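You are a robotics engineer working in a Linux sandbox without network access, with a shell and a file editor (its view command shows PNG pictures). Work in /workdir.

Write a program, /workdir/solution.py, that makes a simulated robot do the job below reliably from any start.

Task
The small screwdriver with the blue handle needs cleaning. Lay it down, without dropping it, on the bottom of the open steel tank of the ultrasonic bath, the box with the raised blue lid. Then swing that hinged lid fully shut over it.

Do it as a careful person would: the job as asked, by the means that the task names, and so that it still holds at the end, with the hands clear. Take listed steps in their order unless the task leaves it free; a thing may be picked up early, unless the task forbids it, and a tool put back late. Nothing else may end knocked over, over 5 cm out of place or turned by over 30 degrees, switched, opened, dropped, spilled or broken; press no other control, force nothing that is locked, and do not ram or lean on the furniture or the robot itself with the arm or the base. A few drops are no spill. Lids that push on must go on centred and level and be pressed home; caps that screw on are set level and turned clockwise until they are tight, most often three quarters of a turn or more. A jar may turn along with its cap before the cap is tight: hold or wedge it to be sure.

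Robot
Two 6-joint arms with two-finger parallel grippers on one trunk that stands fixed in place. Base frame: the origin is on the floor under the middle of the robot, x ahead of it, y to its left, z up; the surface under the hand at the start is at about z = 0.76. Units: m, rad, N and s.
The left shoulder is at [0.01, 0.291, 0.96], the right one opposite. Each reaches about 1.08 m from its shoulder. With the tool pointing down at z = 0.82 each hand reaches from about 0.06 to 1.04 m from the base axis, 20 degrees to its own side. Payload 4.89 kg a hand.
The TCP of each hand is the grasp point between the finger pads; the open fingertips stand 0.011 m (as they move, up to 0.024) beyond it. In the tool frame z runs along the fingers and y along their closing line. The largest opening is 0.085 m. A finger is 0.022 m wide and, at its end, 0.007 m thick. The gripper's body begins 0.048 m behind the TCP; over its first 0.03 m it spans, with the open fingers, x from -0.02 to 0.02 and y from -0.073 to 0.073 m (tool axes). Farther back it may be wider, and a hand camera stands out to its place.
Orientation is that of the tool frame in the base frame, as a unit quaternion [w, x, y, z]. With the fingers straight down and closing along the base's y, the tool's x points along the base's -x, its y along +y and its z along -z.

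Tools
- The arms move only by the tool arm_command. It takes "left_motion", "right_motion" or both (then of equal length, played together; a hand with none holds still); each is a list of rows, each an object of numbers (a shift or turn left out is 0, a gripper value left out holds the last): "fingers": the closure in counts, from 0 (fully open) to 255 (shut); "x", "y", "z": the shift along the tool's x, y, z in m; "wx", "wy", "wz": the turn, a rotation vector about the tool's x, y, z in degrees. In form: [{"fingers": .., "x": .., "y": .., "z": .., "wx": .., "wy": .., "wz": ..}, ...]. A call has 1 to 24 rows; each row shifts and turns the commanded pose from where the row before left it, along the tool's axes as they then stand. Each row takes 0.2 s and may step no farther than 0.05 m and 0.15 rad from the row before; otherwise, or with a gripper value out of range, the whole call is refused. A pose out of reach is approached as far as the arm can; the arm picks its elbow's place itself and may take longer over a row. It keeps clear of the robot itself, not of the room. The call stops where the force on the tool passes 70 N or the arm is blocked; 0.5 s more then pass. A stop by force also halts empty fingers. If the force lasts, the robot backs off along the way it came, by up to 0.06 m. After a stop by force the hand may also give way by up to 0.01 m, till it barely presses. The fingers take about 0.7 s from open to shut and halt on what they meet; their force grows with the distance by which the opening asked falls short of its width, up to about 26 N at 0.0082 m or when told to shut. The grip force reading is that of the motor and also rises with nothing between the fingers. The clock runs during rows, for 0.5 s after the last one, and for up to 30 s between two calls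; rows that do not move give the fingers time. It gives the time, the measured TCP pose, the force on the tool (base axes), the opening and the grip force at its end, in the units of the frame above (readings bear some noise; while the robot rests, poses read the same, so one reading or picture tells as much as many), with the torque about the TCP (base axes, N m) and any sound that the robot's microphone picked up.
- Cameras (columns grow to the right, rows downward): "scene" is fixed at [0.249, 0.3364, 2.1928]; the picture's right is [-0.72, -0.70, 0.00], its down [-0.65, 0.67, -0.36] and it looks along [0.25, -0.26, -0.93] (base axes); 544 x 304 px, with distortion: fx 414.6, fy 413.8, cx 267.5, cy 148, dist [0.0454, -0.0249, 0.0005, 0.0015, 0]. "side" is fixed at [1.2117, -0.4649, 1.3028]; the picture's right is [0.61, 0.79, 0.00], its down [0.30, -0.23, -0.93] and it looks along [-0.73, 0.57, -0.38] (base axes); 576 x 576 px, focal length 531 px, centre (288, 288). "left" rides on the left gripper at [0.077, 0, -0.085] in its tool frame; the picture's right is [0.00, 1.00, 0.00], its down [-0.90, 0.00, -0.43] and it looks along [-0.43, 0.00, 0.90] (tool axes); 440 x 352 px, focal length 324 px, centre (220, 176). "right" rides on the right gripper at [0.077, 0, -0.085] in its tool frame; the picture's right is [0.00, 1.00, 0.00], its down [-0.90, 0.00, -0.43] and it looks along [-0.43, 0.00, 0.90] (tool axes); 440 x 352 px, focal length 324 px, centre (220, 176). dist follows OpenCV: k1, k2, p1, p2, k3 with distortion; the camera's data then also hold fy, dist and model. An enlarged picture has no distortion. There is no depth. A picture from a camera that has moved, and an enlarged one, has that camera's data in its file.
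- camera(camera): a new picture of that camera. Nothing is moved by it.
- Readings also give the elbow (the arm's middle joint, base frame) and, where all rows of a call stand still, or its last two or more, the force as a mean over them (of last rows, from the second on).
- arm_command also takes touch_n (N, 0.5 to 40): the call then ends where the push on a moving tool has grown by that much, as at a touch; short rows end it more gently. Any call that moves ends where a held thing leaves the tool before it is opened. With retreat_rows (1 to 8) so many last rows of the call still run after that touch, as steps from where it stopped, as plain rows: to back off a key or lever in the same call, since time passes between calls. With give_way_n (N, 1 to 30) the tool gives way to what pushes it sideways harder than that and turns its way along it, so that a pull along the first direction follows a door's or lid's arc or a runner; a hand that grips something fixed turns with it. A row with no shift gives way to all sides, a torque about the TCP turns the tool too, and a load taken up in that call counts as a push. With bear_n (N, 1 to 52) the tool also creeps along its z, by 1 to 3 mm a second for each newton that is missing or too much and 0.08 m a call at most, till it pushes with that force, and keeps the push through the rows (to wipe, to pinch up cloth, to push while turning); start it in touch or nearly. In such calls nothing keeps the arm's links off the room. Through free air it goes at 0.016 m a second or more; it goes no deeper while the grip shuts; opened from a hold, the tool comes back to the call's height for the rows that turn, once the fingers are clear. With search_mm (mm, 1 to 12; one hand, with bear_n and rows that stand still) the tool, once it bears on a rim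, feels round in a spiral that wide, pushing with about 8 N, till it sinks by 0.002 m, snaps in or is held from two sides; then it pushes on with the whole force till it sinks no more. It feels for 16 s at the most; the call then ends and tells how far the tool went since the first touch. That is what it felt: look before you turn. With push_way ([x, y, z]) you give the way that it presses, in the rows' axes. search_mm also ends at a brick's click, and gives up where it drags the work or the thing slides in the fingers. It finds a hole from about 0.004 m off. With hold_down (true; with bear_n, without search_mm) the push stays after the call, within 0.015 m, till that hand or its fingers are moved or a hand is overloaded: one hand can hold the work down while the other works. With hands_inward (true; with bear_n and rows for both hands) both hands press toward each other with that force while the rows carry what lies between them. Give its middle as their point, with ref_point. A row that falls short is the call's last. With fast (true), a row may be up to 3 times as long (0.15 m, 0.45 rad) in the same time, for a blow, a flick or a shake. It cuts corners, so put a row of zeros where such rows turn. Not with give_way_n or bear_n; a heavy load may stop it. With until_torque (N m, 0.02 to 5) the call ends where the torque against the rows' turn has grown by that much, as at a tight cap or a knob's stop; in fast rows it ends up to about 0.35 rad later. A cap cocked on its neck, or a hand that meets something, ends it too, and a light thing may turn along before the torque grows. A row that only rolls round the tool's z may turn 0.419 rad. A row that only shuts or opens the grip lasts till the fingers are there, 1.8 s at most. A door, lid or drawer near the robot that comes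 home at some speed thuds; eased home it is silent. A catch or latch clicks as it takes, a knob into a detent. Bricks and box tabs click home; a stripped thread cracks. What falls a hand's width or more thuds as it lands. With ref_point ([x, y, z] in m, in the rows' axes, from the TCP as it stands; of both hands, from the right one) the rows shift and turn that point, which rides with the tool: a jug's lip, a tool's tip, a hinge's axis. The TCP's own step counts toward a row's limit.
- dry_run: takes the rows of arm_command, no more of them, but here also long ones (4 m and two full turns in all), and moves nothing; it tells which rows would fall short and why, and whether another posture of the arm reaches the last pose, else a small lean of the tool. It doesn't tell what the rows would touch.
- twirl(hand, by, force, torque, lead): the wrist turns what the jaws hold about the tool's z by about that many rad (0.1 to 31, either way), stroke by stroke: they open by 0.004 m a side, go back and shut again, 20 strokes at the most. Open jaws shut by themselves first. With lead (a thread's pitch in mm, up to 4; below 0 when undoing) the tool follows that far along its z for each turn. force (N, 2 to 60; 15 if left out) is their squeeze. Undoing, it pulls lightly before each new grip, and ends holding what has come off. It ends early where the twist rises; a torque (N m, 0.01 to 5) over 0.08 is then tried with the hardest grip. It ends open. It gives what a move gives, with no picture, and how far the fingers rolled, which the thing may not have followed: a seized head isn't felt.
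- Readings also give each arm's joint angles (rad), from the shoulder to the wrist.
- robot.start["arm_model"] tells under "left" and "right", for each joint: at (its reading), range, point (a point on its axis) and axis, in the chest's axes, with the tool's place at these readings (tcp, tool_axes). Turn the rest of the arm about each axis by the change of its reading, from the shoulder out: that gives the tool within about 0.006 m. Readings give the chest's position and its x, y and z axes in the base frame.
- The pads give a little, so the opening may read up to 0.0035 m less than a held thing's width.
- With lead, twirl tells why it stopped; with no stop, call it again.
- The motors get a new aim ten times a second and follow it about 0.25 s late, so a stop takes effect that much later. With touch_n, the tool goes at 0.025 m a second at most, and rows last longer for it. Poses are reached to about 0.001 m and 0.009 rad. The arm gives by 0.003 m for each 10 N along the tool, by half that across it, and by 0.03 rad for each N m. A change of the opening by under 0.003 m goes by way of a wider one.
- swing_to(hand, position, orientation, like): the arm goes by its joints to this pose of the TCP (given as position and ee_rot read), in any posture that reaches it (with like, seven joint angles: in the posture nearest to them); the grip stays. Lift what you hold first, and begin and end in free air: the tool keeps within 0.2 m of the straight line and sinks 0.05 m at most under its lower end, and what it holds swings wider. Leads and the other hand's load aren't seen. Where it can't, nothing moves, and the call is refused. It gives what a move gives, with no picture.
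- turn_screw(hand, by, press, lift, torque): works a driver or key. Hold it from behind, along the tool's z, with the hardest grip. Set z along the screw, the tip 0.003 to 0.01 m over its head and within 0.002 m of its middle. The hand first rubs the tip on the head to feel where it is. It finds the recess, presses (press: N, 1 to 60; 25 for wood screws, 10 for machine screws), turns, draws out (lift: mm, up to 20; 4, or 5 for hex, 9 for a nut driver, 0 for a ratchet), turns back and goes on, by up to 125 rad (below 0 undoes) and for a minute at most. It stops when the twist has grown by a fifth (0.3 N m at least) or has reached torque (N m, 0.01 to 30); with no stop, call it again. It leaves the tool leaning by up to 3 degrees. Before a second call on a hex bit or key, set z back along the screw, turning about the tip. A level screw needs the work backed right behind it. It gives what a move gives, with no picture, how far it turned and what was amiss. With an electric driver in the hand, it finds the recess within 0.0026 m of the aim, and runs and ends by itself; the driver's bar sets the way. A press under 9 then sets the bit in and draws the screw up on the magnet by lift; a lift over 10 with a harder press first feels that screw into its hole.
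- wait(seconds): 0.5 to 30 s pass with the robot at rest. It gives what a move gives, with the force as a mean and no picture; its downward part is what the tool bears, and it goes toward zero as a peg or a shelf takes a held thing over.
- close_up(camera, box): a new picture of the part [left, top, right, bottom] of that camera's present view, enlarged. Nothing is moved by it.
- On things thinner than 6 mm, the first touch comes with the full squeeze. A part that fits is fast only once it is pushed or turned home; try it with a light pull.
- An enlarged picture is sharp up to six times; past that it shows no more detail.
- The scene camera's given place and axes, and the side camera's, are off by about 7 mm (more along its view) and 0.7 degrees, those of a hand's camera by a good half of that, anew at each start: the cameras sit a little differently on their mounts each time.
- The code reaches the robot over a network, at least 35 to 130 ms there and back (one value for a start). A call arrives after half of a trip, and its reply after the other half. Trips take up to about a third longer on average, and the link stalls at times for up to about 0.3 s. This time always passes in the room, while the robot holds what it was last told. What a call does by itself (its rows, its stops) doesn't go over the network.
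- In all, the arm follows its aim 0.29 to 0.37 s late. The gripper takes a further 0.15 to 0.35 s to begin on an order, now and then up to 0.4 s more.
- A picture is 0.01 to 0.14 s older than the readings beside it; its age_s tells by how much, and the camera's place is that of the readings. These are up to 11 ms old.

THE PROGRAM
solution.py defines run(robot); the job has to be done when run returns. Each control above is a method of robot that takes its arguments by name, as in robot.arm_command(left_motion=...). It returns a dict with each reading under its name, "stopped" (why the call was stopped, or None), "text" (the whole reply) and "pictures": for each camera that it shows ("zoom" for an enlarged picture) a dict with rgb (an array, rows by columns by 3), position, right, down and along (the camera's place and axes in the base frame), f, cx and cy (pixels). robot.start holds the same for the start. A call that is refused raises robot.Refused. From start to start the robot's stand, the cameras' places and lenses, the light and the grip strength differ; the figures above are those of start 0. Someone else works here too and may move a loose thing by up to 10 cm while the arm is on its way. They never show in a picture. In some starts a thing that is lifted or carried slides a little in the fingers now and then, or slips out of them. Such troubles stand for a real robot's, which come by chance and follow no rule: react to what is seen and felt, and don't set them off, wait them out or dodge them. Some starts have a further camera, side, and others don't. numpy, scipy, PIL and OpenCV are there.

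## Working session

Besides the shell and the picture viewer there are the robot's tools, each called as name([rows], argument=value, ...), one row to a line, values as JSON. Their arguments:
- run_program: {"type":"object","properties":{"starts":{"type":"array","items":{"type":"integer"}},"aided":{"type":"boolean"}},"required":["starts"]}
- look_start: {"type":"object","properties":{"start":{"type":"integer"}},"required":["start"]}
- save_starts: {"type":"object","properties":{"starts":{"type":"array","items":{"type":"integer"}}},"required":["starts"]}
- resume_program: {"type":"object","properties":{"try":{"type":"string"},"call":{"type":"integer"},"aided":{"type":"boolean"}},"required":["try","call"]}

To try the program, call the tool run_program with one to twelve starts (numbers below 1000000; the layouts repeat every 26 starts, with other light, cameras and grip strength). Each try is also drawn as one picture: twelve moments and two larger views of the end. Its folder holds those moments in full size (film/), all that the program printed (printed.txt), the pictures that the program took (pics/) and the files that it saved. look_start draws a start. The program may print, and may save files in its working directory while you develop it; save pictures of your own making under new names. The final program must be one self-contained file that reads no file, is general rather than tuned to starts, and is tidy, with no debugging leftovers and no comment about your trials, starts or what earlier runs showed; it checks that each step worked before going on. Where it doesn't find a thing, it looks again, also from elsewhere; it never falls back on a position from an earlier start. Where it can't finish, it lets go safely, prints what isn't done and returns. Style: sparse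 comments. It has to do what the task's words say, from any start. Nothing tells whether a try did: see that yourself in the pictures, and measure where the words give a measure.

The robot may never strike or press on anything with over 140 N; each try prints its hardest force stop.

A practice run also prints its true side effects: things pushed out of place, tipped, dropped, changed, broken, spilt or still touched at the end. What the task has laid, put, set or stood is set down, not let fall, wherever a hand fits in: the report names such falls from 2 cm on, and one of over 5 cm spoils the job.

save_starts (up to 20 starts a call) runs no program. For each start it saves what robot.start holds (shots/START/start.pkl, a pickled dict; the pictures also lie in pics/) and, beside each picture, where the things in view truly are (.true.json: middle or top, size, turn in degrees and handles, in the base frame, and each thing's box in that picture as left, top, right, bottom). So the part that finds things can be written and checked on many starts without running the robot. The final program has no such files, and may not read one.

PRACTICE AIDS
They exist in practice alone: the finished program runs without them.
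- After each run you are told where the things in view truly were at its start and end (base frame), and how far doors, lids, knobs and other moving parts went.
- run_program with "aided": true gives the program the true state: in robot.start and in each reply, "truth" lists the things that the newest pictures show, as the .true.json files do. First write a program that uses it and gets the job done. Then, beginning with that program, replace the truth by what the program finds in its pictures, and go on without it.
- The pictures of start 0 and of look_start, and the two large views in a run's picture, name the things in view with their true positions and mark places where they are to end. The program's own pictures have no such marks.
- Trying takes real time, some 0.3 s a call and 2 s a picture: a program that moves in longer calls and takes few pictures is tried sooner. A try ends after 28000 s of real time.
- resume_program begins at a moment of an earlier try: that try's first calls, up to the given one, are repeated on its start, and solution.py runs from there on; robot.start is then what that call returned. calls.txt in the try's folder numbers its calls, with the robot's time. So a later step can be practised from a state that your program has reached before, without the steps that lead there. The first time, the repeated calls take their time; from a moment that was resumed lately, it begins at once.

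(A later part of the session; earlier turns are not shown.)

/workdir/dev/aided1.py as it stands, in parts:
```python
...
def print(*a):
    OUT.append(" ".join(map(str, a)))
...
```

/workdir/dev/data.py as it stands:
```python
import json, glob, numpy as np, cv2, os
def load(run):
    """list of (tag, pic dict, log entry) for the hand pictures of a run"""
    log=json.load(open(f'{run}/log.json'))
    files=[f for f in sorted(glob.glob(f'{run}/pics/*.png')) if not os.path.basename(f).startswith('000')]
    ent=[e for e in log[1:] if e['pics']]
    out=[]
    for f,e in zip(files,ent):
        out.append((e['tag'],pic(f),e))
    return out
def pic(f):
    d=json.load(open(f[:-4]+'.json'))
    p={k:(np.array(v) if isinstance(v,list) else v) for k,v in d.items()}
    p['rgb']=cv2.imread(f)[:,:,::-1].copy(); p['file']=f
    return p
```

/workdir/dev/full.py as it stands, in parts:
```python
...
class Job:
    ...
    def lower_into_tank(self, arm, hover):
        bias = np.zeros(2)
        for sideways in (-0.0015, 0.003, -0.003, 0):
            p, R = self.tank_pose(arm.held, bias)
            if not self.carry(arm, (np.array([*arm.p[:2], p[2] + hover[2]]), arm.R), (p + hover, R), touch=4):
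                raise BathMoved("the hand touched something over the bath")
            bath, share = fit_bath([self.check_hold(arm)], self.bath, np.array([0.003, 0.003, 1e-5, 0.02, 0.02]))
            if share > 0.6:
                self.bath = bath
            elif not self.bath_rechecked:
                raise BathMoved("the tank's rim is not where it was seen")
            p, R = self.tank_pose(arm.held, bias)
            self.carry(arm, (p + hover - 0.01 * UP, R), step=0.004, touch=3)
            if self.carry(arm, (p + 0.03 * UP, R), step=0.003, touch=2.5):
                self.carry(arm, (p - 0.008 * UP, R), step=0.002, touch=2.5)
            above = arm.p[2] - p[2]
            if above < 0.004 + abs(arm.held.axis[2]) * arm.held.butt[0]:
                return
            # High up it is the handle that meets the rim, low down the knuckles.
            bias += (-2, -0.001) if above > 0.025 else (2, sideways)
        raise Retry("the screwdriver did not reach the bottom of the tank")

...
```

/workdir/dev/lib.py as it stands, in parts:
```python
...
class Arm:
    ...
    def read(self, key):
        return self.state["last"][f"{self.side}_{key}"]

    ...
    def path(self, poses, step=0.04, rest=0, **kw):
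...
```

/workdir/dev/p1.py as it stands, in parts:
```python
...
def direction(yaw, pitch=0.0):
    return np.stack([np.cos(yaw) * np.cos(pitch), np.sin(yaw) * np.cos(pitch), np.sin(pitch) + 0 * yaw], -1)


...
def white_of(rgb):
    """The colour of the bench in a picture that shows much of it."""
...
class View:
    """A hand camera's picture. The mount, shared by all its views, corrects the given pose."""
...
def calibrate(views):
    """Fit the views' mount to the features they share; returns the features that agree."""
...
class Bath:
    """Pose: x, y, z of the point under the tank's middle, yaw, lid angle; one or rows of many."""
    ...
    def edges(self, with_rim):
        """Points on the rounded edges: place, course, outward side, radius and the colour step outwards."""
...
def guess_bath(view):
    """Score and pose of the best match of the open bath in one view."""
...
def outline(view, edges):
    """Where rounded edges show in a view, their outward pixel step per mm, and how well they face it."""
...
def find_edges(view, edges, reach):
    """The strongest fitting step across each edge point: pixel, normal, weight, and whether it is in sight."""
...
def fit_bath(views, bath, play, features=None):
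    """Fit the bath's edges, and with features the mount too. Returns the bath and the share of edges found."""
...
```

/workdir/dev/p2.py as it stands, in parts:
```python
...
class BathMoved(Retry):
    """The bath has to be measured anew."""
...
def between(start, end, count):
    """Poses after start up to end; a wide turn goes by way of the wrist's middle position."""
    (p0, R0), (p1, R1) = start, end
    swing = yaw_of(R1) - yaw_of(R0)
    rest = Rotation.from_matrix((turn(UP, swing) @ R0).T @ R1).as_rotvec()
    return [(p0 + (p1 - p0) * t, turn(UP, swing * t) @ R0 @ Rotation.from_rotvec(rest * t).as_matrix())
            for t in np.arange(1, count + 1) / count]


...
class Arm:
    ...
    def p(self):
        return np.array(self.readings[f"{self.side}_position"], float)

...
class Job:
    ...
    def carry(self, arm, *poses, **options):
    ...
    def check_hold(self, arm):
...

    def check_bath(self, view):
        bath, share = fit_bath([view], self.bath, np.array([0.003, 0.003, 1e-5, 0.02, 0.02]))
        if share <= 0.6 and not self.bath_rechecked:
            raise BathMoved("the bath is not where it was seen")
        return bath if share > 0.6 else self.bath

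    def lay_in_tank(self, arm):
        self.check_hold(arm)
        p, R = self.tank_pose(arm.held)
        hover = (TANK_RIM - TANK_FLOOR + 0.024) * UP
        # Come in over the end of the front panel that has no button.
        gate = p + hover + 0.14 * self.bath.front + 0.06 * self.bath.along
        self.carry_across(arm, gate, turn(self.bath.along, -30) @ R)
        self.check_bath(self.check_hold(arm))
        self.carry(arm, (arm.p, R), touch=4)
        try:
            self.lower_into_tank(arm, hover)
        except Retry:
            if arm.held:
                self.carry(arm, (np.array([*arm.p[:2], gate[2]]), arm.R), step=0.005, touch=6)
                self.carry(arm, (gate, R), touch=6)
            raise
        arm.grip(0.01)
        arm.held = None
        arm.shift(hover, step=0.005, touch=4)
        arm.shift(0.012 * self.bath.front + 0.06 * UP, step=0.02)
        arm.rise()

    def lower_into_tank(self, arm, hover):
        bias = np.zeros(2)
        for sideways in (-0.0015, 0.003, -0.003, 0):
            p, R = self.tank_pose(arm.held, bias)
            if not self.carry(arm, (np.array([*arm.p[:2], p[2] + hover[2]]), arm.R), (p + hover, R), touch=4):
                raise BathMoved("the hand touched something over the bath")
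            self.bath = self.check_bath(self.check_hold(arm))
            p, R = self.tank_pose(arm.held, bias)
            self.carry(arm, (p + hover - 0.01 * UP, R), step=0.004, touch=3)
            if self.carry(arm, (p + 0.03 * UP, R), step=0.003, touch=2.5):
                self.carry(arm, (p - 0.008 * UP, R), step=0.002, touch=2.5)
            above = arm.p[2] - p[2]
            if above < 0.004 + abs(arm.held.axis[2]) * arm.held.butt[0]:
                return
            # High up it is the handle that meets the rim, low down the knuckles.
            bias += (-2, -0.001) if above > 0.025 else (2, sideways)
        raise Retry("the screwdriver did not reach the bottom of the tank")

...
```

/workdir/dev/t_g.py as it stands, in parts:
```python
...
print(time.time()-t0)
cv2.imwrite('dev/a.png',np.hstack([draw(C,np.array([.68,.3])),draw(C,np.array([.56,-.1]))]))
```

run_program(starts=[0,1,2,3,4,6,7,8,10,11], aided=true)

```text
start 0: the program ran to its end; ended at 488 s after 199 calls; force stops 0; side effects: none; picture: runs/016_start0/film.png
truly, at the start (base frame, m): stubby screwdriver middle [0.744, 0.389, 0.768], turned 142.0 degrees; bath tank top [0.56, -0.208, 0.814], turned -180.0 degrees; bath lid middle [0.56, -0.277, 0.941], turned to 100.0 degrees (shut 0.0, open 100.0); ultrasonic bath plug middle [0.33, -0.338, 0.84], turned -180.0 degrees; start button middle [0.505, -0.132, 0.813], slid to -0.0 (shut 0.0, open 0.002); ultrasonic bath middle [0.56, -0.192, 0.82], turned -180.0 degrees; measuring jug middle [0.29, -0.19, 0.832], turned 90.0 degrees; ultrasonic bath cord middle [0.389, -0.293, 0.771]
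truly, at the end (base frame, m): stubby screwdriver middle [0.559, -0.2, 0.822], turned -34.0 degrees; bath lid middle [0.56, -0.205, 0.883], turned to -0.0 degrees (shut 0.0, open 100.0); ultrasonic bath plug middle [0.33, -0.338, 0.84], turned -180.0 degrees; test lead socket middle [0.506, 0.418, 0.78], turned -30.0 degrees; charging button middle [0.571, 0.312, 0.794], slid to -0.0 (shut 0.0, open 0.002); ultrasonic bath cord middle [0.389, -0.293, 0.771]; usb extension lead middle [0.554, 0.368, 0.763]; measuring jug middle [0.29, -0.19, 0.832], turned 90.0 degrees; usb plug middle [0.507, 0.286, 0.764], turned -91.0 degrees
truly, parts that move: bath lid turns from 0 (shut) to 100 (open) degrees: 100 at the start, -0 to 100 on the way, -0 at the end; start button slides from 0 (shut) to 2 (open) mm: -0 at the start, -0 to -0 on the way, -0 at the end; charging button slides from 0 (shut) to 2 (open) mm: -0 at the start, -0 to -0 on the way, -0 at the end; esc key slides from 0 (shut) to 3 (open) mm: -0 at the start, -0 to -0 on the way, -0 at the end; ordinal key slides from 0 (shut) to 3 (open) mm: -0 at the start, -0 to -0 on the way, -0 at the end; shift key slides from 0 (shut) to 3 (open) mm: -0 at the start, -0 to -0 on the way, -0 at the end; ctrl key slides from 0 (shut) to 3 (open) mm: -0 at the start, -0 to -0 on the way, -0 at the end; caps key slides from 0 (shut) to 3 (open) mm: -0 at the start, -0 to -0 on the way, -0 at the end
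('drop', 'left', 2, 0.3)
Trying again: the screwdriver slipped out of the fingers.
Trying again: the bath is not where it was seen.
Done: the screwdriver lies in the tank and the lid is shut.

start 1: the program ran to its end; ended at 527 s after 222 calls; force stops 0; side effects: none; picture: runs/016_start1/film.png
truly, at the start (base frame, m): stubby screwdriver middle [0.744, 0.289, 0.768], turned 142.0 degrees; bath tank top [0.56, -0.308, 0.814], turned -180.0 degrees; bath lid middle [0.56, -0.377, 0.941], turned to 100.0 degrees (shut 0.0, open 100.0); ultrasonic bath plug middle [0.33, -0.438, 0.84], turned -180.0 degrees; start button middle [0.505, -0.232, 0.813], slid to -0.0 (shut 0.0, open 0.002); measuring jug middle [0.29, -0.29, 0.832], turned 90.0 degrees; ultrasonic bath middle [0.56, -0.292, 0.82], turned -180.0 degrees; ultrasonic bath cord middle [0.389, -0.393, 0.771]
truly, at the end (base frame, m): stubby screwdriver middle [0.559, -0.3, 0.822], turned -33.0 degrees; bath lid middle [0.56, -0.305, 0.883], turned to -0.0 degrees (shut 0.0, open 100.0); ultrasonic bath plug middle [0.33, -0.438, 0.84], turned -180.0 degrees; measuring jug middle [0.29, -0.29, 0.832], turned 90.0 degrees; ultrasonic bath cord middle [0.389, -0.393, 0.771]; ultrasonic bath middle [0.56, -0.292, 0.82], turned -180.0 degrees; start button middle [0.505, -0.232, 0.813], slid to -0.0 (shut 0.0, open 0.002); test lead socket middle [0.506, 0.318, 0.78], turned -30.0 degrees; esc key middle [0.543, 0.522, 0.778], slid to -0.0 (shut 0.0, open 0.003); ordinal key middle [0.569, 0.521, 0.778], slid to -0.0 (shut 0.0, open 0.003); function one key middle [0.543, 0.561, 0.778], slid to -0.0 (shut 0.0, open 0.003); one key middle [0.569, 0.541, 0.778], slid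 to -0.0 (shut 0.0, open 0.003); tab key middle [0.589, 0.526, 0.778], slid to -0.0 (shut 0.0, open 0.003); earthing snap middle [0.574, 0.492, 0.765], turned 90.0 degrees; banana plug middle [0.598, 0.435, 0.765], turned -87.0 degrees; two key middle [0.569, 0.561, 0.778], slid to -0.0 (shut 0.0, open 0.003)
truly, parts that move: bath lid turns from 0 (shut) to 100 (open) degrees: 100 at the start, -0 to 100 on the way, -0 at the end; start button slides from 0 (shut) to 2 (open) mm: -0 at the start, -0 to -0 on the way, -0 at the end; charging button slides from 0 (shut) to 2 (open) mm: -0 at the start, -0 to -0 on the way, -0 at the end; esc key slides from 0 (shut) to 3 (open) mm: -0 at the start, -0 to -0 on the way, -0 at the end; ordinal key slides from 0 (shut) to 3 (open) mm: -0 at the start, -0 to -0 on the way, -0 at the end; function one key slides from 0 (shut) to 3 (open) mm: -0 at the start, -0 to -0 on the way, -0 at the end; one key slides from 0 (shut) to 3 (open) mm: -0 at the start, -0 to -0 on the way, -0 at the end; tab key slides from 0 (shut) to 3 (open) mm: -0 at the start, -0 to -0 on the way, -0 at the end
('drop', 'left', 3, 0.02)
Trying again: the screwdriver slipped out of the fingers.
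Trying again: the bath is not where it was seen.
Done: the screwdriver lies in the tank and the lid is shut.

start 2: the program ran to its end; ended at 216 s after 90 calls; force stops 0; side effects: none; picture: runs/016_start2/film.png
truly, at the start (base frame, m): stubby screwdriver middle [0.744, 0.339, 0.768], turned 142.0 degrees; bath tank top [0.56, -0.258, 0.814], turned -180.0 degrees; bath lid middle [0.56, -0.327, 0.941], turned to 100.0 degrees (shut 0.0, open 100.0); ultrasonic bath middle [0.56, -0.242, 0.82], turned -180.0 degrees; start button middle [0.505, -0.182, 0.813], slid to -0.0 (shut 0.0, open 0.002); charging button middle [0.571, 0.262, 0.794], slid to -0.0 (shut 0.0, open 0.002); test weight middle [0.67, 0.095, 0.787], turned -90.0 degrees; phone middle [0.655, 0.215, 0.797], turned 90.0 degrees
truly, at the end (base frame, m): stubby screwdriver middle [0.642, 0.296, 0.768], turned 171.0 degrees; bath tank top [0.56, -0.258, 0.814], turned -180.0 degrees; bath lid middle [0.56, -0.327, 0.941], turned to 100.0 degrees (shut 0.0, open 100.0); ultrasonic bath plug middle [0.33, -0.388, 0.84], turned -180.0 degrees; test lead socket middle [0.506, 0.368, 0.78], turned -30.0 degrees; measuring jug middle [0.29, -0.24, 0.832], turned 90.0 degrees; ultrasonic bath cord middle [0.389, -0.343, 0.771]; ultrasonic bath middle [0.56, -0.242, 0.82], turned -180.0 degrees; charging button middle [0.571, 0.262, 0.794], slid to -0.0 (shut 0.0, open 0.002); esc key middle [0.543, 0.572, 0.778], slid to -0.0 (shut 0.0, open 0.003); start button middle [0.505, -0.182, 0.813], slid to -0.0 (shut 0.0, open 0.002); usb extension lead middle [0.554, 0.318, 0.763]; ordinal key middle [0.569, 0.571, 0.778], slid to -0.0 (shut 0.0, open 0.003)
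truly, parts that move: bath lid turns from 0 (shut) to 100 (open) degrees: 100 at the start, 100 to 100 on the way, 100 at the end; start button slides from 0 (shut) to 2 (open) mm: -0 at the start, -0 to -0 on the way, -0 at the end; charging button slides from 0 (shut) to 2 (open) mm: -0 at the start, -0 to -0 on the way, -0 at the end; esc key slides from 0 (shut) to 3 (open) mm: -0 at the start, -0 to -0 on the way, -0 at the end; ordinal key slides from 0 (shut) to 3 (open) mm: -0 at the start, -0 to -0 on the way, -0 at the end; shift key slides from 0 (shut) to 3 (open) mm: -0 at the start, -0 to -0 on the way, -0 at the end; ctrl key slides from 0 (shut) to 3 (open) mm: -0 at the start, -0 to -0 on the way, -0 at the end; caps key slides from 0 (shut) to 3 (open) mm: -0 at the start, -0 to -0 on the way, -0 at the end
('drop', 'left', 3, 0.25)
Trying again: the screwdriver slipped out of the fingers.
Stopped: the hand finds no room round the screwdriver.
Not done: the screwdriver is not in the tank and the lid is not shut.

start 3: the program ran to its end; ended at 374 s after 152 calls; force stops 0; side effects: none; picture: runs/016_start3/film.png
truly, at the start (base frame, m): stubby screwdriver middle [0.744, 0.389, 0.768], turned 142.0 degrees; bath tank top [0.56, -0.208, 0.814], turned -180.0 degrees; bath lid middle [0.56, -0.277, 0.941], turned to 100.0 degrees (shut 0.0, open 100.0); start button middle [0.505, -0.132, 0.813], slid to -0.0 (shut 0.0, open 0.002); ultrasonic bath middle [0.56, -0.192, 0.82], turned -180.0 degrees; measuring jug middle [0.29, -0.19, 0.832], turned 90.0 degrees; ultrasonic bath cord middle [0.389, -0.293, 0.771]; test weight middle [0.67, 0.145, 0.787], turned -90.0 degrees; charging button middle [0.571,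 0.312, 0.794], slid to -0.0 (shut 0.0, open 0.002); test weight middle [0.67, 0.09, 0.781], turned -90.0 degrees
truly, at the end (base frame, m): stubby screwdriver middle [0.589, -0.202, 0.822], turned -32.0 degrees; bath lid middle [0.56, -0.205, 0.883], turned to -0.0 degrees (shut 0.0, open 100.0); ultrasonic bath plug middle [0.33, -0.338, 0.84], turned -180.0 degrees; test lead socket middle [0.506, 0.418, 0.78], turned -30.0 degrees; charging button middle [0.571, 0.312, 0.794], slid to -0.0 (shut 0.0, open 0.002); ultrasonic bath cord middle [0.389, -0.293, 0.771]; usb extension lead middle [0.554, 0.368, 0.763]; measuring jug middle [0.29, -0.19, 0.832], turned 90.0 degrees; usb plug middle [0.507, 0.286, 0.764], turned -91.0 degrees
truly, parts that move: bath lid turns from 0 (shut) to 100 (open) degrees: 100 at the start, -0 to 100 on the way, -0 at the end; start button slides from 0 (shut) to 2 (open) mm: -0 at the start, -0 to -0 on the way, -0 at the end; charging button slides from 0 (shut) to 2 (open) mm: -0 at the start, -0 to -0 on the way, -0 at the end; esc key slides from 0 (shut) to 3 (open) mm: -0 at the start, -0 to -0 on the way, -0 at the end; ordinal key slides from 0 (shut) to 3 (open) mm: -0 at the start, -0 to -0 on the way, -0 at the end; ctrl key slides from 0 (shut) to 3 (open) mm: -0 at the start, -0 to -0 on the way, -0 at the end; shift key slides from 0 (shut) to 3 (open) mm: -0 at the start, -0 to -0 on the way, -0 at the end; caps key slides from 0 (shut) to 3 (open) mm: -0 at the start, -0 to -0 on the way, -0 at the end
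('drop', 'left', 3, 0.45)
Trying again: the screwdriver slipped out of the fingers.
Done: the screwdriver lies in the tank and the lid is shut.

start 4: the program ran to its end; ended at 369 s after 150 calls; force stops 0; side effects: none; picture: runs/016_start4/film.png
truly, at the start (base frame, m): stubby screwdriver middle [0.744, 0.289, 0.768], turned 142.0 degrees; bath tank top [0.56, -0.308, 0.814], turned -180.0 degrees; bath lid middle [0.56, -0.377, 0.941], turned to 100.0 degrees (shut 0.0, open 100.0); ultrasonic bath plug middle [0.33, -0.438, 0.84], turned -180.0 degrees; charging button middle [0.571, 0.212, 0.794], slid to -0.0 (shut 0.0, open 0.002); start button middle [0.505, -0.232, 0.813], slid to -0.0 (shut 0.0, open 0.002); usb plug middle [0.507, 0.186, 0.764], turned -91.0 degrees; measuring jug middle [0.29, -0.29, 0.832], turned 90.0 degrees; phone middle [0.655, 0.165, 0.797], turned 90.0 degrees; ultrasonic bath middle [0.56, -0.292, 0.82], turned -180.0 degrees; test weight middle [0.67, 0.045, 0.787], turned -90.0 degrees; charging power bank middle [0.641, 0.173, 0.776], turned 90.0 degrees; test weight middle [0.67, -0.01, 0.781], turned -90.0 degrees; ultrasonic bath cord middle [0.389, -0.393, 0.771]; usb extension lead middle [0.554, 0.268, 0.763]; test lead socket middle [0.506, 0.318, 0.78], turned -30.0 degrees
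truly, at the end (base frame, m): stubby screwdriver middle [0.559, -0.3, 0.822], turned -33.0 degrees; bath lid middle [0.56, -0.305, 0.883], turned to -0.0 degrees (shut 0.0, open 100.0); ultrasonic bath plug middle [0.33, -0.438, 0.84], turned -180.0 degrees; measuring jug middle [0.29, -0.29, 0.832], turned 90.0 degrees; ultrasonic bath cord middle [0.389, -0.393, 0.771]; start button middle [0.505, -0.232, 0.813], slid to -0.0 (shut 0.0, open 0.002); ultrasonic bath middle [0.56, -0.292, 0.82], turned 180.0 degrees; test lead socket middle [0.506, 0.318, 0.78], turned -30.0 degrees; esc key middle [0.543, 0.522, 0.778], slid to -0.0 (shut 0.0, open 0.003); ordinal key middle [0.569, 0.521, 0.778], slid to -0.0 (shut 0.0, open 0.003); function one key middle [0.543, 0.561, 0.778], slid to -0.0 (shut 0.0, open 0.003); one key middle [0.569, 0.541, 0.778], slid to -0.0 (shut 0.0, open 0.003); tab key middle [0.589, 0.526, 0.778], slid to -0.0 (shut 0.0, open 0.003); earthing snap middle [0.574, 0.492, 0.765], turned 90.0 degrees; two key middle [0.569, 0.561, 0.778], slid to -0.0 (shut 0.0, open 0.003); function two key middle [0.544, 0.581, 0.778], slid to -0.0 (shut 0.0, open 0.003)
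truly, parts that move: bath lid turns from 0 (shut) to 100 (open) degrees: 100 at the start, -0 to 100 on the way, -0 at the end; charging button slides from 0 (shut) to 2 (open) mm: -0 at the start, -0 to -0 on the way, -0 at the end; start button slides from 0 (shut) to 2 (open) mm: -0 at the start, -0 to -0 on the way, -0 at the end; esc key slides from 0 (shut) to 3 (open) mm: -0 at the start, -0 to -0 on the way, -0 at the end; ordinal key slides from 0 (shut) to 3 (open) mm: -0 at the start, -0 to -0 on the way, -0 at the end; function one key slides from 0 (shut) to 3 (open) mm: -0 at the start, -0 to -0 on the way, -0 at the end; one key slides from 0 (shut) to 3 (open) mm: -0 at the start, -0 to -0 on the way, -0 at the end; tab key slides from 0 (shut) to 3 (open) mm: -0 at the start, -0 to -0 on the way, -0 at the end
('drop', 'left', 3, 0.7)
Trying again: the screwdriver slipped out of the fingers.
Done: the screwdriver lies in the tank and the lid is shut.

start 6: the program ran to its end; ended at 442 s after 182 calls; force stops 0; side effects: none; picture: runs/016_start6/film.png
truly, at the start (base frame, m): stubby screwdriver middle [0.744, 0.389, 0.768], turned 142.0 degrees; bath tank top [0.56, -0.208, 0.814], turned -180.0 degrees; bath lid middle [0.56, -0.277, 0.941], turned to 100.0 degrees (shut 0.0, open 100.0); ultrasonic bath plug middle [0.33, -0.338, 0.84], turned -180.0 degrees; start button middle [0.505, -0.132, 0.813], slid to -0.0 (shut 0.0, open 0.002); ultrasonic bath middle [0.56, -0.192, 0.82], turned -180.0 degrees
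truly, at the end (base frame, m): stubby screwdriver middle [0.559, -0.199, 0.822], turned -33.0 degrees; bath lid middle [0.56, -0.205, 0.883], turned to -0.0 degrees (shut 0.0, open 100.0); ultrasonic bath plug middle [0.33, -0.338, 0.84], turned -180.0 degrees; test lead socket middle [0.506, 0.418, 0.78], turned -30.0 degrees; ultrasonic bath cord middle [0.389, -0.293, 0.771]; usb extension lead middle [0.554, 0.368, 0.763]; usb plug middle [0.507, 0.286, 0.764], turned -91.0 degrees; measuring jug middle [0.29, -0.19, 0.832], turned 90.0 degrees
truly, parts that move: bath lid turns from 0 (shut) to 100 (open) degrees: 100 at the start, -0 to 100 on the way, -0 at the end; start button slides from 0 (shut) to 2 (open) mm: -0 at the start, -0 to -0 on the way, -0 at the end; charging button slides from 0 (shut) to 2 (open) mm: -0 at the start, -0 to -0 on the way, -0 at the end; esc key slides from 0 (shut) to 3 (open) mm: -0 at the start, -0 to -0 on the way, -0 at the end; ordinal key slides from 0 (shut) to 3 (open) mm: -0 at the start, -0 to -0 on the way, -0 at the end; tab key slides from 0 (shut) to 3 (open) mm: -0 at the start, -0 to -0 on the way, -0 at the end; caps key slides from 0 (shut) to 3 (open) mm: -0 at the start, -0 to -0 on the way, -0 at the end; ctrl key slides from 0 (shut) to 3 (open) mm: -0 at the start, -0 to -0 on the way, -0 at the end
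('drop', 'right', 3, 0.6)
Trying again: the screwdriver slipped out of the fingers.
Done: the screwdriver lies in the tank and the lid is shut.

start 7: the program ran to its end; ended at 446 s after 184 calls; force stops 0; side effects: none; picture: runs/016_start7/film.png
truly, at the start (base frame, m): stubby screwdriver middle [0.744, 0.289, 0.768], turned 142.0 degrees; bath tank top [0.56, -0.308, 0.814], turned -180.0 degrees; bath lid middle [0.56, -0.377, 0.941], turned to 100.0 degrees (shut 0.0, open 100.0); ultrasonic bath plug middle [0.33, -0.438, 0.84], turned -180.0 degrees; charging button middle [0.571, 0.212, 0.794], slid to -0.0 (shut 0.0, open 0.002); usb plug middle [0.507, 0.187, 0.764], turned -91.0 degrees; phone middle [0.655, 0.165, 0.797], turned 90.0 degrees; ultrasonic bath middle [0.56, -0.291, 0.82], turned -180.0 degrees; start button middle [0.505, -0.232, 0.813], slid to -0.0 (shut 0.0, open 0.002); measuring jug middle [0.29, -0.29, 0.832], turned 90.0 degrees; charging power bank middle [0.641, 0.173, 0.776], turned 90.0 degrees; ultrasonic bath cord middle [0.389, -0.393, 0.771]; test weight middle [0.67, 0.045, 0.787], turned -90.0 degrees; test lead socket middle [0.506, 0.318, 0.78], turned -30.0 degrees; usb extension lead middle [0.554, 0.268, 0.763]; test weight middle [0.67, -0.01, 0.781], turned -90.0 degrees
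truly, at the end (base frame, m): stubby screwdriver middle [0.56, -0.3, 0.822], turned -33.0 degrees; bath lid middle [0.56, -0.305, 0.883], turned to -0.0 degrees (shut 0.0, open 100.0); ultrasonic bath plug middle [0.33, -0.438, 0.84], turned -180.0 degrees; measuring jug middle [0.29, -0.29, 0.832], turned 90.0 degrees; ultrasonic bath cord middle [0.389, -0.393, 0.771]; test lead socket middle [0.506, 0.318, 0.78], turned -30.0 degrees; start button middle [0.505, -0.232, 0.813], slid to -0.0 (shut 0.0, open 0.002); ultrasonic bath middle [0.56, -0.291, 0.82], turned -180.0 degrees; esc key middle [0.542, 0.522, 0.778], slid to -0.0 (shut 0.0, open 0.003); ordinal key middle [0.568, 0.521, 0.778], slid to -0.0 (shut 0.0, open 0.003); function one key middle [0.543, 0.561, 0.778], slid to -0.0 (shut 0.0, open 0.003); one key middle [0.569, 0.541, 0.778], slid to -0.0 (shut 0.0, open 0.003); tab key middle [0.588, 0.526, 0.778], slid to -0.0 (shut 0.0, open 0.003); earthing snap middle [0.574, 0.492, 0.765], turned 90.0 degrees; two key middle [0.569, 0.561, 0.778], slid to -0.0 (shut 0.0, open 0.003); function two key middle [0.543, 0.581, 0.778], slid to -0.0 (shut 0.0, open 0.003)
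truly, parts that move: bath lid turns from 0 (shut) to 100 (open) degrees: 100 at the start, -0 to 100 on the way, -0 at the end; charging button slides from 0 (shut) to 2 (open) mm: -0 at the start, -0 to -0 on the way, -0 at the end; start button slides from 0 (shut) to 2 (open) mm: -0 at the start, -0 to -0 on the way, -0 at the end; esc key slides from 0 (shut) to 3 (open) mm: -0 at the start, -0 to -0 on the way, -0 at the end; ordinal key slides from 0 (shut) to 3 (open) mm: -0 at the start, -0 to -0 on the way, -0 at the end; function one key slides from 0 (shut) to 3 (open) mm: -0 at the start, -0 to -0 on the way, -0 at the end; one key slides from 0 (shut) to 3 (open) mm: -0 at the start, -0 to -0 on the way, -0 at the end; tab key slides from 0 (shut) to 3 (open) mm: -0 at the start, -0 to -0 on the way, -0 at the end
('drop', 'right', 4, 0.5)
Trying again: the screwdriver slipped out of the fingers.
Done: the screwdriver lies in the tank and the lid is shut.

start 8: the program ran to its end; ended at 399 s after 158 calls; force stops 0; side effects: none; picture: runs/016_start8/film.png
truly, at the start (base frame, m): stubby screwdriver middle [0.744, 0.339, 0.768], turned 142.0 degrees; bath tank top [0.56, -0.258, 0.814], turned -180.0 degrees; bath lid middle [0.56, -0.327, 0.941], turned to 100.0 degrees (shut 0.0, open 100.0); ultrasonic bath middle [0.56, -0.241, 0.82], turned -180.0 degrees; start button middle [0.505, -0.182, 0.813], slid to -0.0 (shut 0.0, open 0.002); ultrasonic bath plug middle [0.33, -0.388, 0.84], turned -180.0 degrees; ultrasonic bath cord middle [0.389, -0.343, 0.771]; measuring jug middle [0.29, -0.24, 0.832], turned 90.0 degrees
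truly, at the end (base frame, m): stubby screwdriver middle [0.56, -0.25, 0.822], turned -33.0 degrees; bath lid middle [0.56, -0.255, 0.883], turned to -0.0 degrees (shut 0.0, open 100.0); ultrasonic bath plug middle [0.33, -0.388, 0.84], turned -180.0 degrees; test lead socket middle [0.506, 0.368, 0.78], turned -30.0 degrees; measuring jug middle [0.29, -0.24, 0.832], turned 90.0 degrees; ultrasonic bath cord middle [0.389, -0.343, 0.771]; ultrasonic bath middle [0.56, -0.241, 0.82], turned -180.0 degrees; start button middle [0.505, -0.182, 0.813], slid to -0.0 (shut 0.0, open 0.002); esc key middle [0.542, 0.572, 0.778], slid to -0.0 (shut 0.0, open 0.003); usb extension lead middle [0.554, 0.318, 0.763]; ordinal key middle [0.568, 0.571, 0.778], slid to -0.0 (shut 0.0, open 0.003)
truly, parts that move: bath lid turns from 0 (shut) to 100 (open) degrees: 100 at the start, -0 to 100 on the way, -0 at the end; start button slides from 0 (shut) to 2 (open) mm: -0 at the start, -0 to -0 on the way, -0 at the end; charging button slides from 0 (shut) to 2 (open) mm: -0 at the start, -0 to -0 on the way, -0 at the end; esc key slides from 0 (shut) to 3 (open) mm: -0 at the start, -0 to -0 on the way, -0 at the end; ordinal key slides from 0 (shut) to 3 (open) mm: -0 at the start, -0 to -0 on the way, -0 at the end; ctrl key slides from 0 (shut) to 3 (open) mm: -0 at the start, -0 to -0 on the way, -0 at the end; shift key slides from 0 (shut) to 3 (open) mm: -0 at the start, -0 to -0 on the way, -0 at the end; caps key slides from 0 (shut) to 3 (open) mm: -0 at the start, -0 to -0 on the way, -0 at the end
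('drop', 'right', 5, 0.4)
Trying again: the screwdriver slipped out of the fingers.
Done: the screwdriver lies in the tank and the lid is shut.

start 10: the program ran to its end; ended at 403 s after 167 calls; force stops 0; side effects: none; picture: runs/016_start10/film.png
truly, at the start (base frame, m): stubby screwdriver middle [0.744, 0.289, 0.768], turned 142.0 degrees; bath tank top [0.56, -0.308, 0.814], turned -180.0 degrees; bath lid middle [0.56, -0.377, 0.941], turned to 100.0 degrees (shut 0.0, open 100.0); ultrasonic bath plug middle [0.33, -0.438, 0.84], turned -180.0 degrees; measuring jug middle [0.29, -0.29, 0.832], turned 90.0 degrees; ultrasonic bath cord middle [0.389, -0.393, 0.771]; start button middle [0.505, -0.232, 0.813], slid to -0.0 (shut 0.0, open 0.002); charging button middle [0.571, 0.212, 0.794], slid to -0.0 (shut 0.0, open 0.002); ultrasonic bath middle [0.56, -0.291, 0.82], turned -180.0 degrees; usb plug middle [0.507, 0.187, 0.764], turned -91.0 degrees; phone middle [0.655, 0.165, 0.797], turned 90.0 degrees; charging power bank middle [0.641, 0.173, 0.776], turned 90.0 degrees; test weight middle [0.67, 0.045, 0.787], turned -90.0 degrees; test weight middle [0.67, -0.01, 0.781], turned -90.0 degrees
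truly, at the end (base frame, m): stubby screwdriver middle [0.56, -0.299, 0.822], turned -33.0 degrees; bath lid middle [0.56, -0.305, 0.883], turned to -0.0 degrees (shut 0.0, open 100.0); ultrasonic bath plug middle [0.33, -0.438, 0.84], turned -180.0 degrees; measuring jug middle [0.29, -0.29, 0.832], turned 90.0 degrees; ultrasonic bath cord middle [0.389, -0.393, 0.771]; test lead socket middle [0.506, 0.318, 0.78], turned -30.0 degrees; ultrasonic bath middle [0.56, -0.291, 0.82], turned -180.0 degrees; start button middle [0.505, -0.232, 0.813], slid to -0.0 (shut 0.0, open 0.002); esc key middle [0.542, 0.522, 0.778], slid to -0.0 (shut 0.0, open 0.003); ordinal key middle [0.568, 0.521, 0.778], slid to -0.0 (shut 0.0, open 0.003); function one key middle [0.543, 0.561, 0.778], slid to -0.0 (shut 0.0, open 0.003); one key middle [0.569, 0.541, 0.778], slid to -0.0 (shut 0.0, open 0.003); tab key middle [0.588, 0.526, 0.778], slid to -0.0 (shut 0.0, open 0.003); earthing snap middle [0.574, 0.492, 0.765], turned 90.0 degrees; banana plug middle [0.597, 0.436, 0.765], turned -87.0 degrees; two key middle [0.569, 0.561, 0.778], slid to -0.0 (shut 0.0, open 0.003)
truly, parts that move: bath lid turns from 0 (shut) to 100 (open) degrees: 100 at the start, -0 to 100 on the way, -0 at the end; start button slides from 0 (shut) to 2 (open) mm: -0 at the start, -0 to -0 on the way, -0 at the end; charging button slides from 0 (shut) to 2 (open) mm: -0 at the start, -0 to -0 on the way, -0 at the end; esc key slides from 0 (shut) to 3 (open) mm: -0 at the start, -0 to -0 on the way, -0 at the end; ordinal key slides from 0 (shut) to 3 (open) mm: -0 at the start, -0 to -0 on the way, -0 at the end; function one key slides from 0 (shut) to 3 (open) mm: -0 at the start, -0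 to -0 on the way, -0 at the end; one key slides from 0 (shut) to 3 (open) mm: -0 at the start, -0 to -0 on the way, -0 at the end; tab key slides from 0 (shut) to 3 (open) mm: -0 at the start, -0 to -0 on the way, -0 at the end
('bath', (0.02, -0.06))
Trying again: the bath is not where it was seen.
Done: the screwdriver lies in the tank and the lid is shut.

start 11: the program ran to its end; ended at 375 s after 155 calls; force stops 0; side effects: none; picture: runs/016_start11/film.png
truly, at the start (base frame, m): stubby screwdriver middle [0.744, 0.339, 0.768], turned 142.0 degrees; bath tank top [0.56, -0.258, 0.814], turned -180.0 degrees; bath lid middle [0.56, -0.327, 0.941], turned to 100.0 degrees (shut 0.0, open 100.0); charging button middle [0.571, 0.262, 0.794], slid to -0.0 (shut 0.0, open 0.002); phone middle [0.655, 0.215, 0.797], turned 90.0 degrees; test weight middle [0.67, 0.095, 0.787], turned -90.0 degrees; charging power bank middle [0.641, 0.223, 0.776], turned 90.0 degrees; usb plug middle [0.507, 0.236, 0.764], turned -91.0 degrees; ultrasonic bath plug middle [0.33, -0.388, 0.84], turned -180.0 degrees; test weight middle [0.67, 0.04, 0.781], turned -90.0 degrees; ultrasonic bath middle [0.56, -0.242, 0.82], turned -180.0 degrees; jug lid middle [0.86, 0.291, 0.927], turned 98.0 degrees; usb extension lead middle [0.554, 0.318, 0.763]; test lead socket middle [0.506, 0.368, 0.78], turned -30.0 degrees; usb lead middle [0.739, 0.213, 0.764]; start button middle [0.505, -0.182, 0.813], slid to -0.0 (shut 0.0, open 0.002)
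truly, at the end (base frame, m): stubby screwdriver middle [0.56, -0.249, 0.822], turned -33.0 degrees; bath lid middle [0.56, -0.255, 0.883], turned to -0.0 degrees (shut 0.0, open 100.0); ultrasonic bath plug middle [0.33, -0.388, 0.84], turned -180.0 degrees; test lead socket middle [0.506, 0.368, 0.78], turned -30.0 degrees; measuring jug middle [0.29, -0.24, 0.832], turned 90.0 degrees; ultrasonic bath cord middle [0.389, -0.343, 0.771]; ultrasonic bath middle [0.56, -0.242, 0.82], turned -180.0 degrees; esc key middle [0.543, 0.572, 0.778], slid to -0.0 (shut 0.0, open 0.003); start button middle [0.505, -0.182, 0.813], slid to -0.0 (shut 0.0, open 0.002); usb extension lead middle [0.554, 0.318, 0.763]; ordinal key middle [0.569, 0.571, 0.778], slid to -0.0 (shut 0.0, open 0.003)
truly, parts that move: bath lid turns from 0 (shut) to 100 (open) degrees: 100 at the start, -0 to 100 on the way, -0 at the end; charging button slides from 0 (shut) to 2 (open) mm: -0 at the start, -0 to -0 on the way, -0 at the end; start button slides from 0 (shut) to 2 (open) mm: -0 at the start, -0 to -0 on the way, -0 at the end; esc key slides from 0 (shut) to 3 (open) mm: -0 at the start, -0 to -0 on the way, -0 at the end; ordinal key slides from 0 (shut) to 3 (open) mm: -0 at the start, -0 to -0 on the way, -0 at the end; isolator switch turns from -45 (shut) to 45 (open) degrees: -45 at the start, -45 to -45 on the way, -45 at the end; shift key slides from 0 (shut) to 3 (open) mm: -0 at the start, -0 to -0 on the way, -0 at the end; ctrl key slides from 0 (shut) to 3 (open) mm: -0 at the start, -0 to -0 on the way, -0 at the end
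('loosen', 'right', 3, 0.5, 240)
Trying again: the screwdriver slipped out of the fingers.
Done: the screwdriver lies in the tank and the lid is shut.
```

```bash
cd /workdir; for s in 0 1 2 3 4 6 7 8 10 11; do echo == $s; grep -E '^\*\*' runs/016_start$s/trace.txt | cut -c1-260;  grep -E "fit_bath" runs/016_start$s/trace.txt | awk '{printf "%s:%s ", $1, $NF}'; echo; done; grep -A12 '^\*\*' runs/016_start2/trace.txt | cut -c1-200; tail -12 runs/016_start3/trace.txt | cut -c1-200
```

```text
== 0
** ('drop', 'left', 2, 0.3) at [0.7335,0.3968,0.8311] open 0.0 -> [{'centre': [0.729, 0.403, 0.768], 'yaw': 145.0, 'tilt': 55, 'foot_top_z': [0.756, 0.78]}]
26:0.946] 276:0.583] 340:0.945] 402:0.565] 412:0.900] 443:0.995] 485:0.992] 
== 1
** ('drop', 'left', 3, 0.02) at [0.6913,0.318 ,0.8978] open 0.0002 -> [{'centre': [0.673, 0.324, 0.77], 'yaw': 127.0, 'tilt': 90, 'foot_top_z': [0.76, 0.781]}]
24:0.944] 319:0.516] 382:0.946] 443:0.739] 453:1.000] 483:1.000] 524:0.992] 
== 2
** ('drop', 'left', 3, 0.25) at [0.6479,0.2806,0.898 ] open 0.0001 -> [{'centre': [0.642, 0.296, 0.768], 'yaw': 171.0, 'tilt': 120, 'foot_top_z': [0.756, 0.779]}]
25:0.947] 
== 3
** ('drop', 'left', 3, 0.45) at [0.6114,0.2599,0.9022] open 0.0 -> [{'centre': [0.626, 0.173, 0.768], 'yaw': 19.0, 'tilt': 60, 'foot_top_z': [0.756, 0.779]}]
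25:0.947] 289:0.850] 298:1.000] 329:1.000] 371:1.000] 
== 4
** ('drop', 'left', 3, 0.7) at [0.555 ,0.0875,0.8999] open 0.0 -> [{'centre': [0.546, 0.107, 0.768], 'yaw': 138.0, 'tilt': 180, 'foot_top_z': [0.76, 0.776]}]
25:0.947] 284:0.700] 294:1.000] 324:0.995] 366:0.984] 
== 6
** ('drop', 'right', 3, 0.6) at [ 0.5756,-0.021 , 0.9362] open 0.0 -> [{'centre': [0.621, -0.007, 0.768], 'yaw': 30.0, 'tilt': 0, 'foot_top_z': [0.76, 0.776]}]
24:0.952] 357:0.900] 367:0.955] 398:1.000] 439:1.000] 
== 7
** ('drop', 'right', 4, 0.5) at [ 0.6294,-0.165 , 0.9379] open 0.0 -> [{'centre': [0.677, -0.183, 0.768], 'yaw': -72.0, 'tilt': 120, 'foot_top_z': [0.756, 0.779]}]
24:0.955] 188:1.000] 364:0.833] 374:1.000] 403:1.000] 444:1.000] 
== 8
** ('drop', 'right', 5, 0.4) at [ 0.6056,-0.1705, 0.9343] open 0.0001 -> [{'centre': [0.651, -0.09, 0.768], 'yaw': -4.0, 'tilt': 0, 'foot_top_z': [0.76, 0.776]}]
26:0.938] 198:0.800] 312:0.800] 322:0.950] 354:1.000] 396:0.992] 
== 10
25:0.946] 195:0.000] 260:0.950] 319:0.833] 329:1.000] 359:1.000] 401:1.000] 
== 11
** ('loosen', 'right', 3, 0.5, 240) at [ 0.5627,-0.0535, 0.9377] open 0.0 -> [{'centre': [0.556, 0.019, 0.768], 'yaw': 118.0, 'tilt': 120, 'foot_top_z': [0.756, 0.779]}]
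25:0.946] 291:0.741] 301:1.000] 331:1.000] 372:1.000] 
** ('drop', 'left', 3, 0.25) at [0.6479,0.2806,0.898 ] open 0.0001 -> [{'centre': [0.642, 0.296, 0.768], 'yaw': 171.0, 'tilt': 120, 'foot_top_z': [0.756, 0.779]}]
131 lay_on_bench raised Retry('the screwdriver slipped out of the fingers')
149 locate_tools (0s) []
149 locate_tools (0s) []
149 inspect (14s) None
169 likely_places (10s) [[0.6467,0.2955,0.768 ] [0.5312,0.4502,0.768 ] [0.6   ,0.5621,0.768 ]]
184 locate_tools (14s) [T(0.59 mid [0.6431,0.2958,0.7677] yaw 170.3 pitch 1.2) T(0.23 mid [0.7064,0.2858,0.7661] yaw -8.7 pitch -0.5) T(0.21 mid [0.6493,0.4927,0.7696] yaw -92.9 pitch 3.1)]
184 relief (43s) <(17517, 3)>
184 inspect (72s) T(0.58 mid [0.6429,0.2959,0.768 ] yaw 170.3 pitch -0.0)
184 tank_grasp (0s) None
184 freest_grasp raised Unfinished('the hand finds no room round the screwdriver')
274 tool_in_hand (0s) T(0.77 mid [ 0.0091,-0.    , 0.0184] yaw 180.0 pitch -4.1)
289 tool_in_hand (0s) T(0.82 mid [ 0.0089,-0.0002, 0.0188] yaw 180.0 pitch -4.6)
289 fit_bath (0s) [B([ 0.5674,-0.2097, 0.7603] [  1.5 100.1]) 0.850]
298 tool_in_hand (0s) T(0.82 mid [ 0.0088,-0.0007, 0.0187] yaw 180.0 pitch -4.8)
298 fit_bath (1s) [B([ 0.5595,-0.2074, 0.7603] [-0.  99.9]) 1.000]
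310    right touch at [ 0.567 ,-0.206 , 0.8388] open 0.0053 F [-0.3, 1.3, 1.4] 
320 lay_in_tank (56s) None
329 fit_bath (1s) [B([ 0.5605,-0.2077, 0.7603] [ -0.2 100.1]) 1.000]
329 locate_tools (2s) [T(0.66 mid [ 0.5573,-0.201 , 0.8205] yaw -35.5 pitch -1.7) T(0.33 mid [ 0.5073,-0.1653, 0.8217] yaw 145.1 pitch 0.7) T(0.11 mid [ 0.543 ,-0.1834, 0.8223] yaw -22.0 pitch 0.6)]
329 seen_in_tank (13s) True
371 fit_bath (1s) [B([ 0.5601,-0.2074, 0.7603] [-0.  -0.9]) 1.000]
371 measure_lid (8s) -0.893
```

```bash
cd /workdir && cat > dev/t_gate.py <<'EOF'
import sys, glob; sys.path.insert(0,'dev')
from data import pic
exec(open('dev/p1.py').read()); exec(open('dev/p2.py').read())
ims=[]
for run in sys.argv[1:]:
    fs=[f for f in sorted(glob.glob(run+'/pics/*_right.png')) if '/000_' not in f]
    P=[pic(f) for f in fs]
    mount=np.zeros(6); white=white_of(P[0]['rgb'])
    V=[View(p,mount,white,0.0853) for p in P[:8]]
    _,bath=max((guess_bath(v) for v in V[:3]),key=lambda g:g[0])
    feats=calibrate(V); bath,share=fit_bath(V,bath,np.array([0.02,0.02,0.002,0.1,0.1]),feats)
    g=[p for p in P if p['position'][2]<1.08 and p['along'][1]<-0.55 and abs(p['position'][0]-0.57)<.03 and p['position'][2]>0.98][0]
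    gate=View(g,mount,white,0.005)
    def rim(b,reach=0.003):
        uv,_,w,ins=find_edges(gate,b.edges(True),reach)
        return int((w>0.2).sum()),int(ins.sum())
    rng=np.random.default_rng(0)
    moved=[rim(Bath(bath.pose+np.r_[direction(rng.uniform(0,6.3))*rng.uniform(.015,.1),0,0])) for _ in range(200)]
    r=np.array([a/max(b,20) for a,b in moved])
    print(run[-3:],rim(bath),np.percentile(r,[50,75,90,95]).round(2))
    uv,_,w,ins=find_edges(gate,bath.edges(True),0.003); o=outline(gate,bath.edges(True))[0]
    im=g['rgb'][:,:,::-1].copy()
    for a,b,c in zip(o,w,ins):
        if c: cv2.circle(im,tuple(int(round(x)) for x in a),2,(0,255,0) if b>.2 else (0,0,255),-1)
    ims.append(im)
cv2.imwrite('dev/a.png',np.hstack(ims[:3]))
EOF
python dev/t_gate.py runs/016_start{0,1,4,3,6,7,8,11}; ls runs/016_start2/pics | grep left.png | tail -6 | tr '\n' ' '
```

```text
rt0 (14, 14) [0.   0.08 0.32 0.48]
rt1 (18, 18) [0.03 0.15 0.43 0.53]
rt4 (16, 16) [0.03 0.09 0.43 0.55]
rt3 (16, 16) [0.04 0.11 0.4  0.5 ]
rt6 (16, 16) [0.04 0.15 0.43 0.55]
rt7 (19, 19) [0.05 0.18 0.44 0.57]
rt8 (16, 16) [0.04 0.1  0.42 0.55]
t11 (19, 19) [0.05 0.19 0.46 0.55]
088_left.png 099_left.png 102_left.png 104_left.png 106_left.png 108_left.png 
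```

View /workdir/dev/a.png

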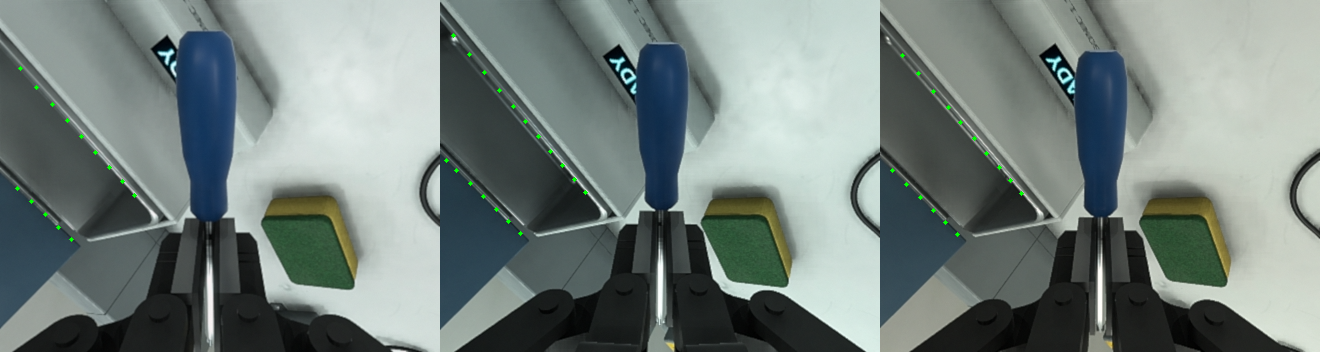

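```bash
cd /workdir && python - <<'EOF'
s=open('dev/p2.py').read()
def rep(old,new):
    global s
    assert s.count(old)==1,old
    s=s.replace(old,new)
rep("""    def check_bath(self, view):
        bath, share = fit_bath([view], self.bath, np.array([0.003, 0.003, 1e-5, 0.02, 0.02]))
        if share <= 0.6 and not self.bath_rechecked:
            raise BathMoved("the bath is not where it was seen")
        return bath if share > 0.6 else self.bath

""","")
rep("""        self.check_bath(self.check_hold(arm))
        self.carry(arm, (arm.p, R), touch=4)
""","""        _, _, weight, in_sight = find_edges(self.check_hold(arm), self.bath.edges(with_rim=True), 0.003)
        if (weight > 0.2).sum() < 0.7 * in_sight.sum() and not self.bath_rechecked:
            raise BathMoved("the bath is not where it was seen")
        self.carry(arm, (arm.p, R), touch=4)
""")
rep("""            self.bath = self.check_bath(self.check_hold(arm))
""","""            bath, share = fit_bath([self.check_hold(arm)], self.bath, np.array([0.003, 0.003, 1e-5, 0.02, 0.02]))
            if share > 0.6:
                self.bath = bath
            elif not self.bath_rechecked:
                raise BathMoved("the tank's rim is not where it was seen")
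""")
open('dev/p2.py','w').write(s)
EOF
python - <<'EOF'
import cv2,numpy as np
ims=[cv2.resize(cv2.imread(f'/workdir/runs/016_start2/pics/{n}_left.png')[60:240,110:330],None,fx=2,fy=2,interpolation=cv2.INTER_CUBIC) for n in ('099','104','108')]
cv2.imwrite('/workdir/dev/a.png',np.hstack(ims))
EOF
cat dev/t_g.py
```

```text
import sys,time; sys.path.insert(0,'dev')
from full import *
from t_st import draw
C=np.load(sys.argv[1]+'/cloud.npy'); print(C.shape)
mid=np.array(eval(sys.argv[2])); ax=direction(np.radians(float(sys.argv[3]))); tool=Tool(1,mid-ax*.058,ax)
j=Job.__new__(Job); j.cloud=C
high,low=j.obstacles(tool); print(len(high),len(low)); t0=time.time()
for grip in (0.026,0.036,0.07):
  for side in (1,-1):
    print(grip,side,[[round(clearance(high,*grasp_pose(tool,grip,side,lean,roll)[:3])*1000) for roll in (-12,0,12)] for lean in (-30,-15,0,15,30,40)])
print(time.time()-t0)
cv2.imwrite('dev/a.png',np.hstack([draw(C,np.array([.68,.3])),draw(C,np.array([.56,-.1]))]))
```

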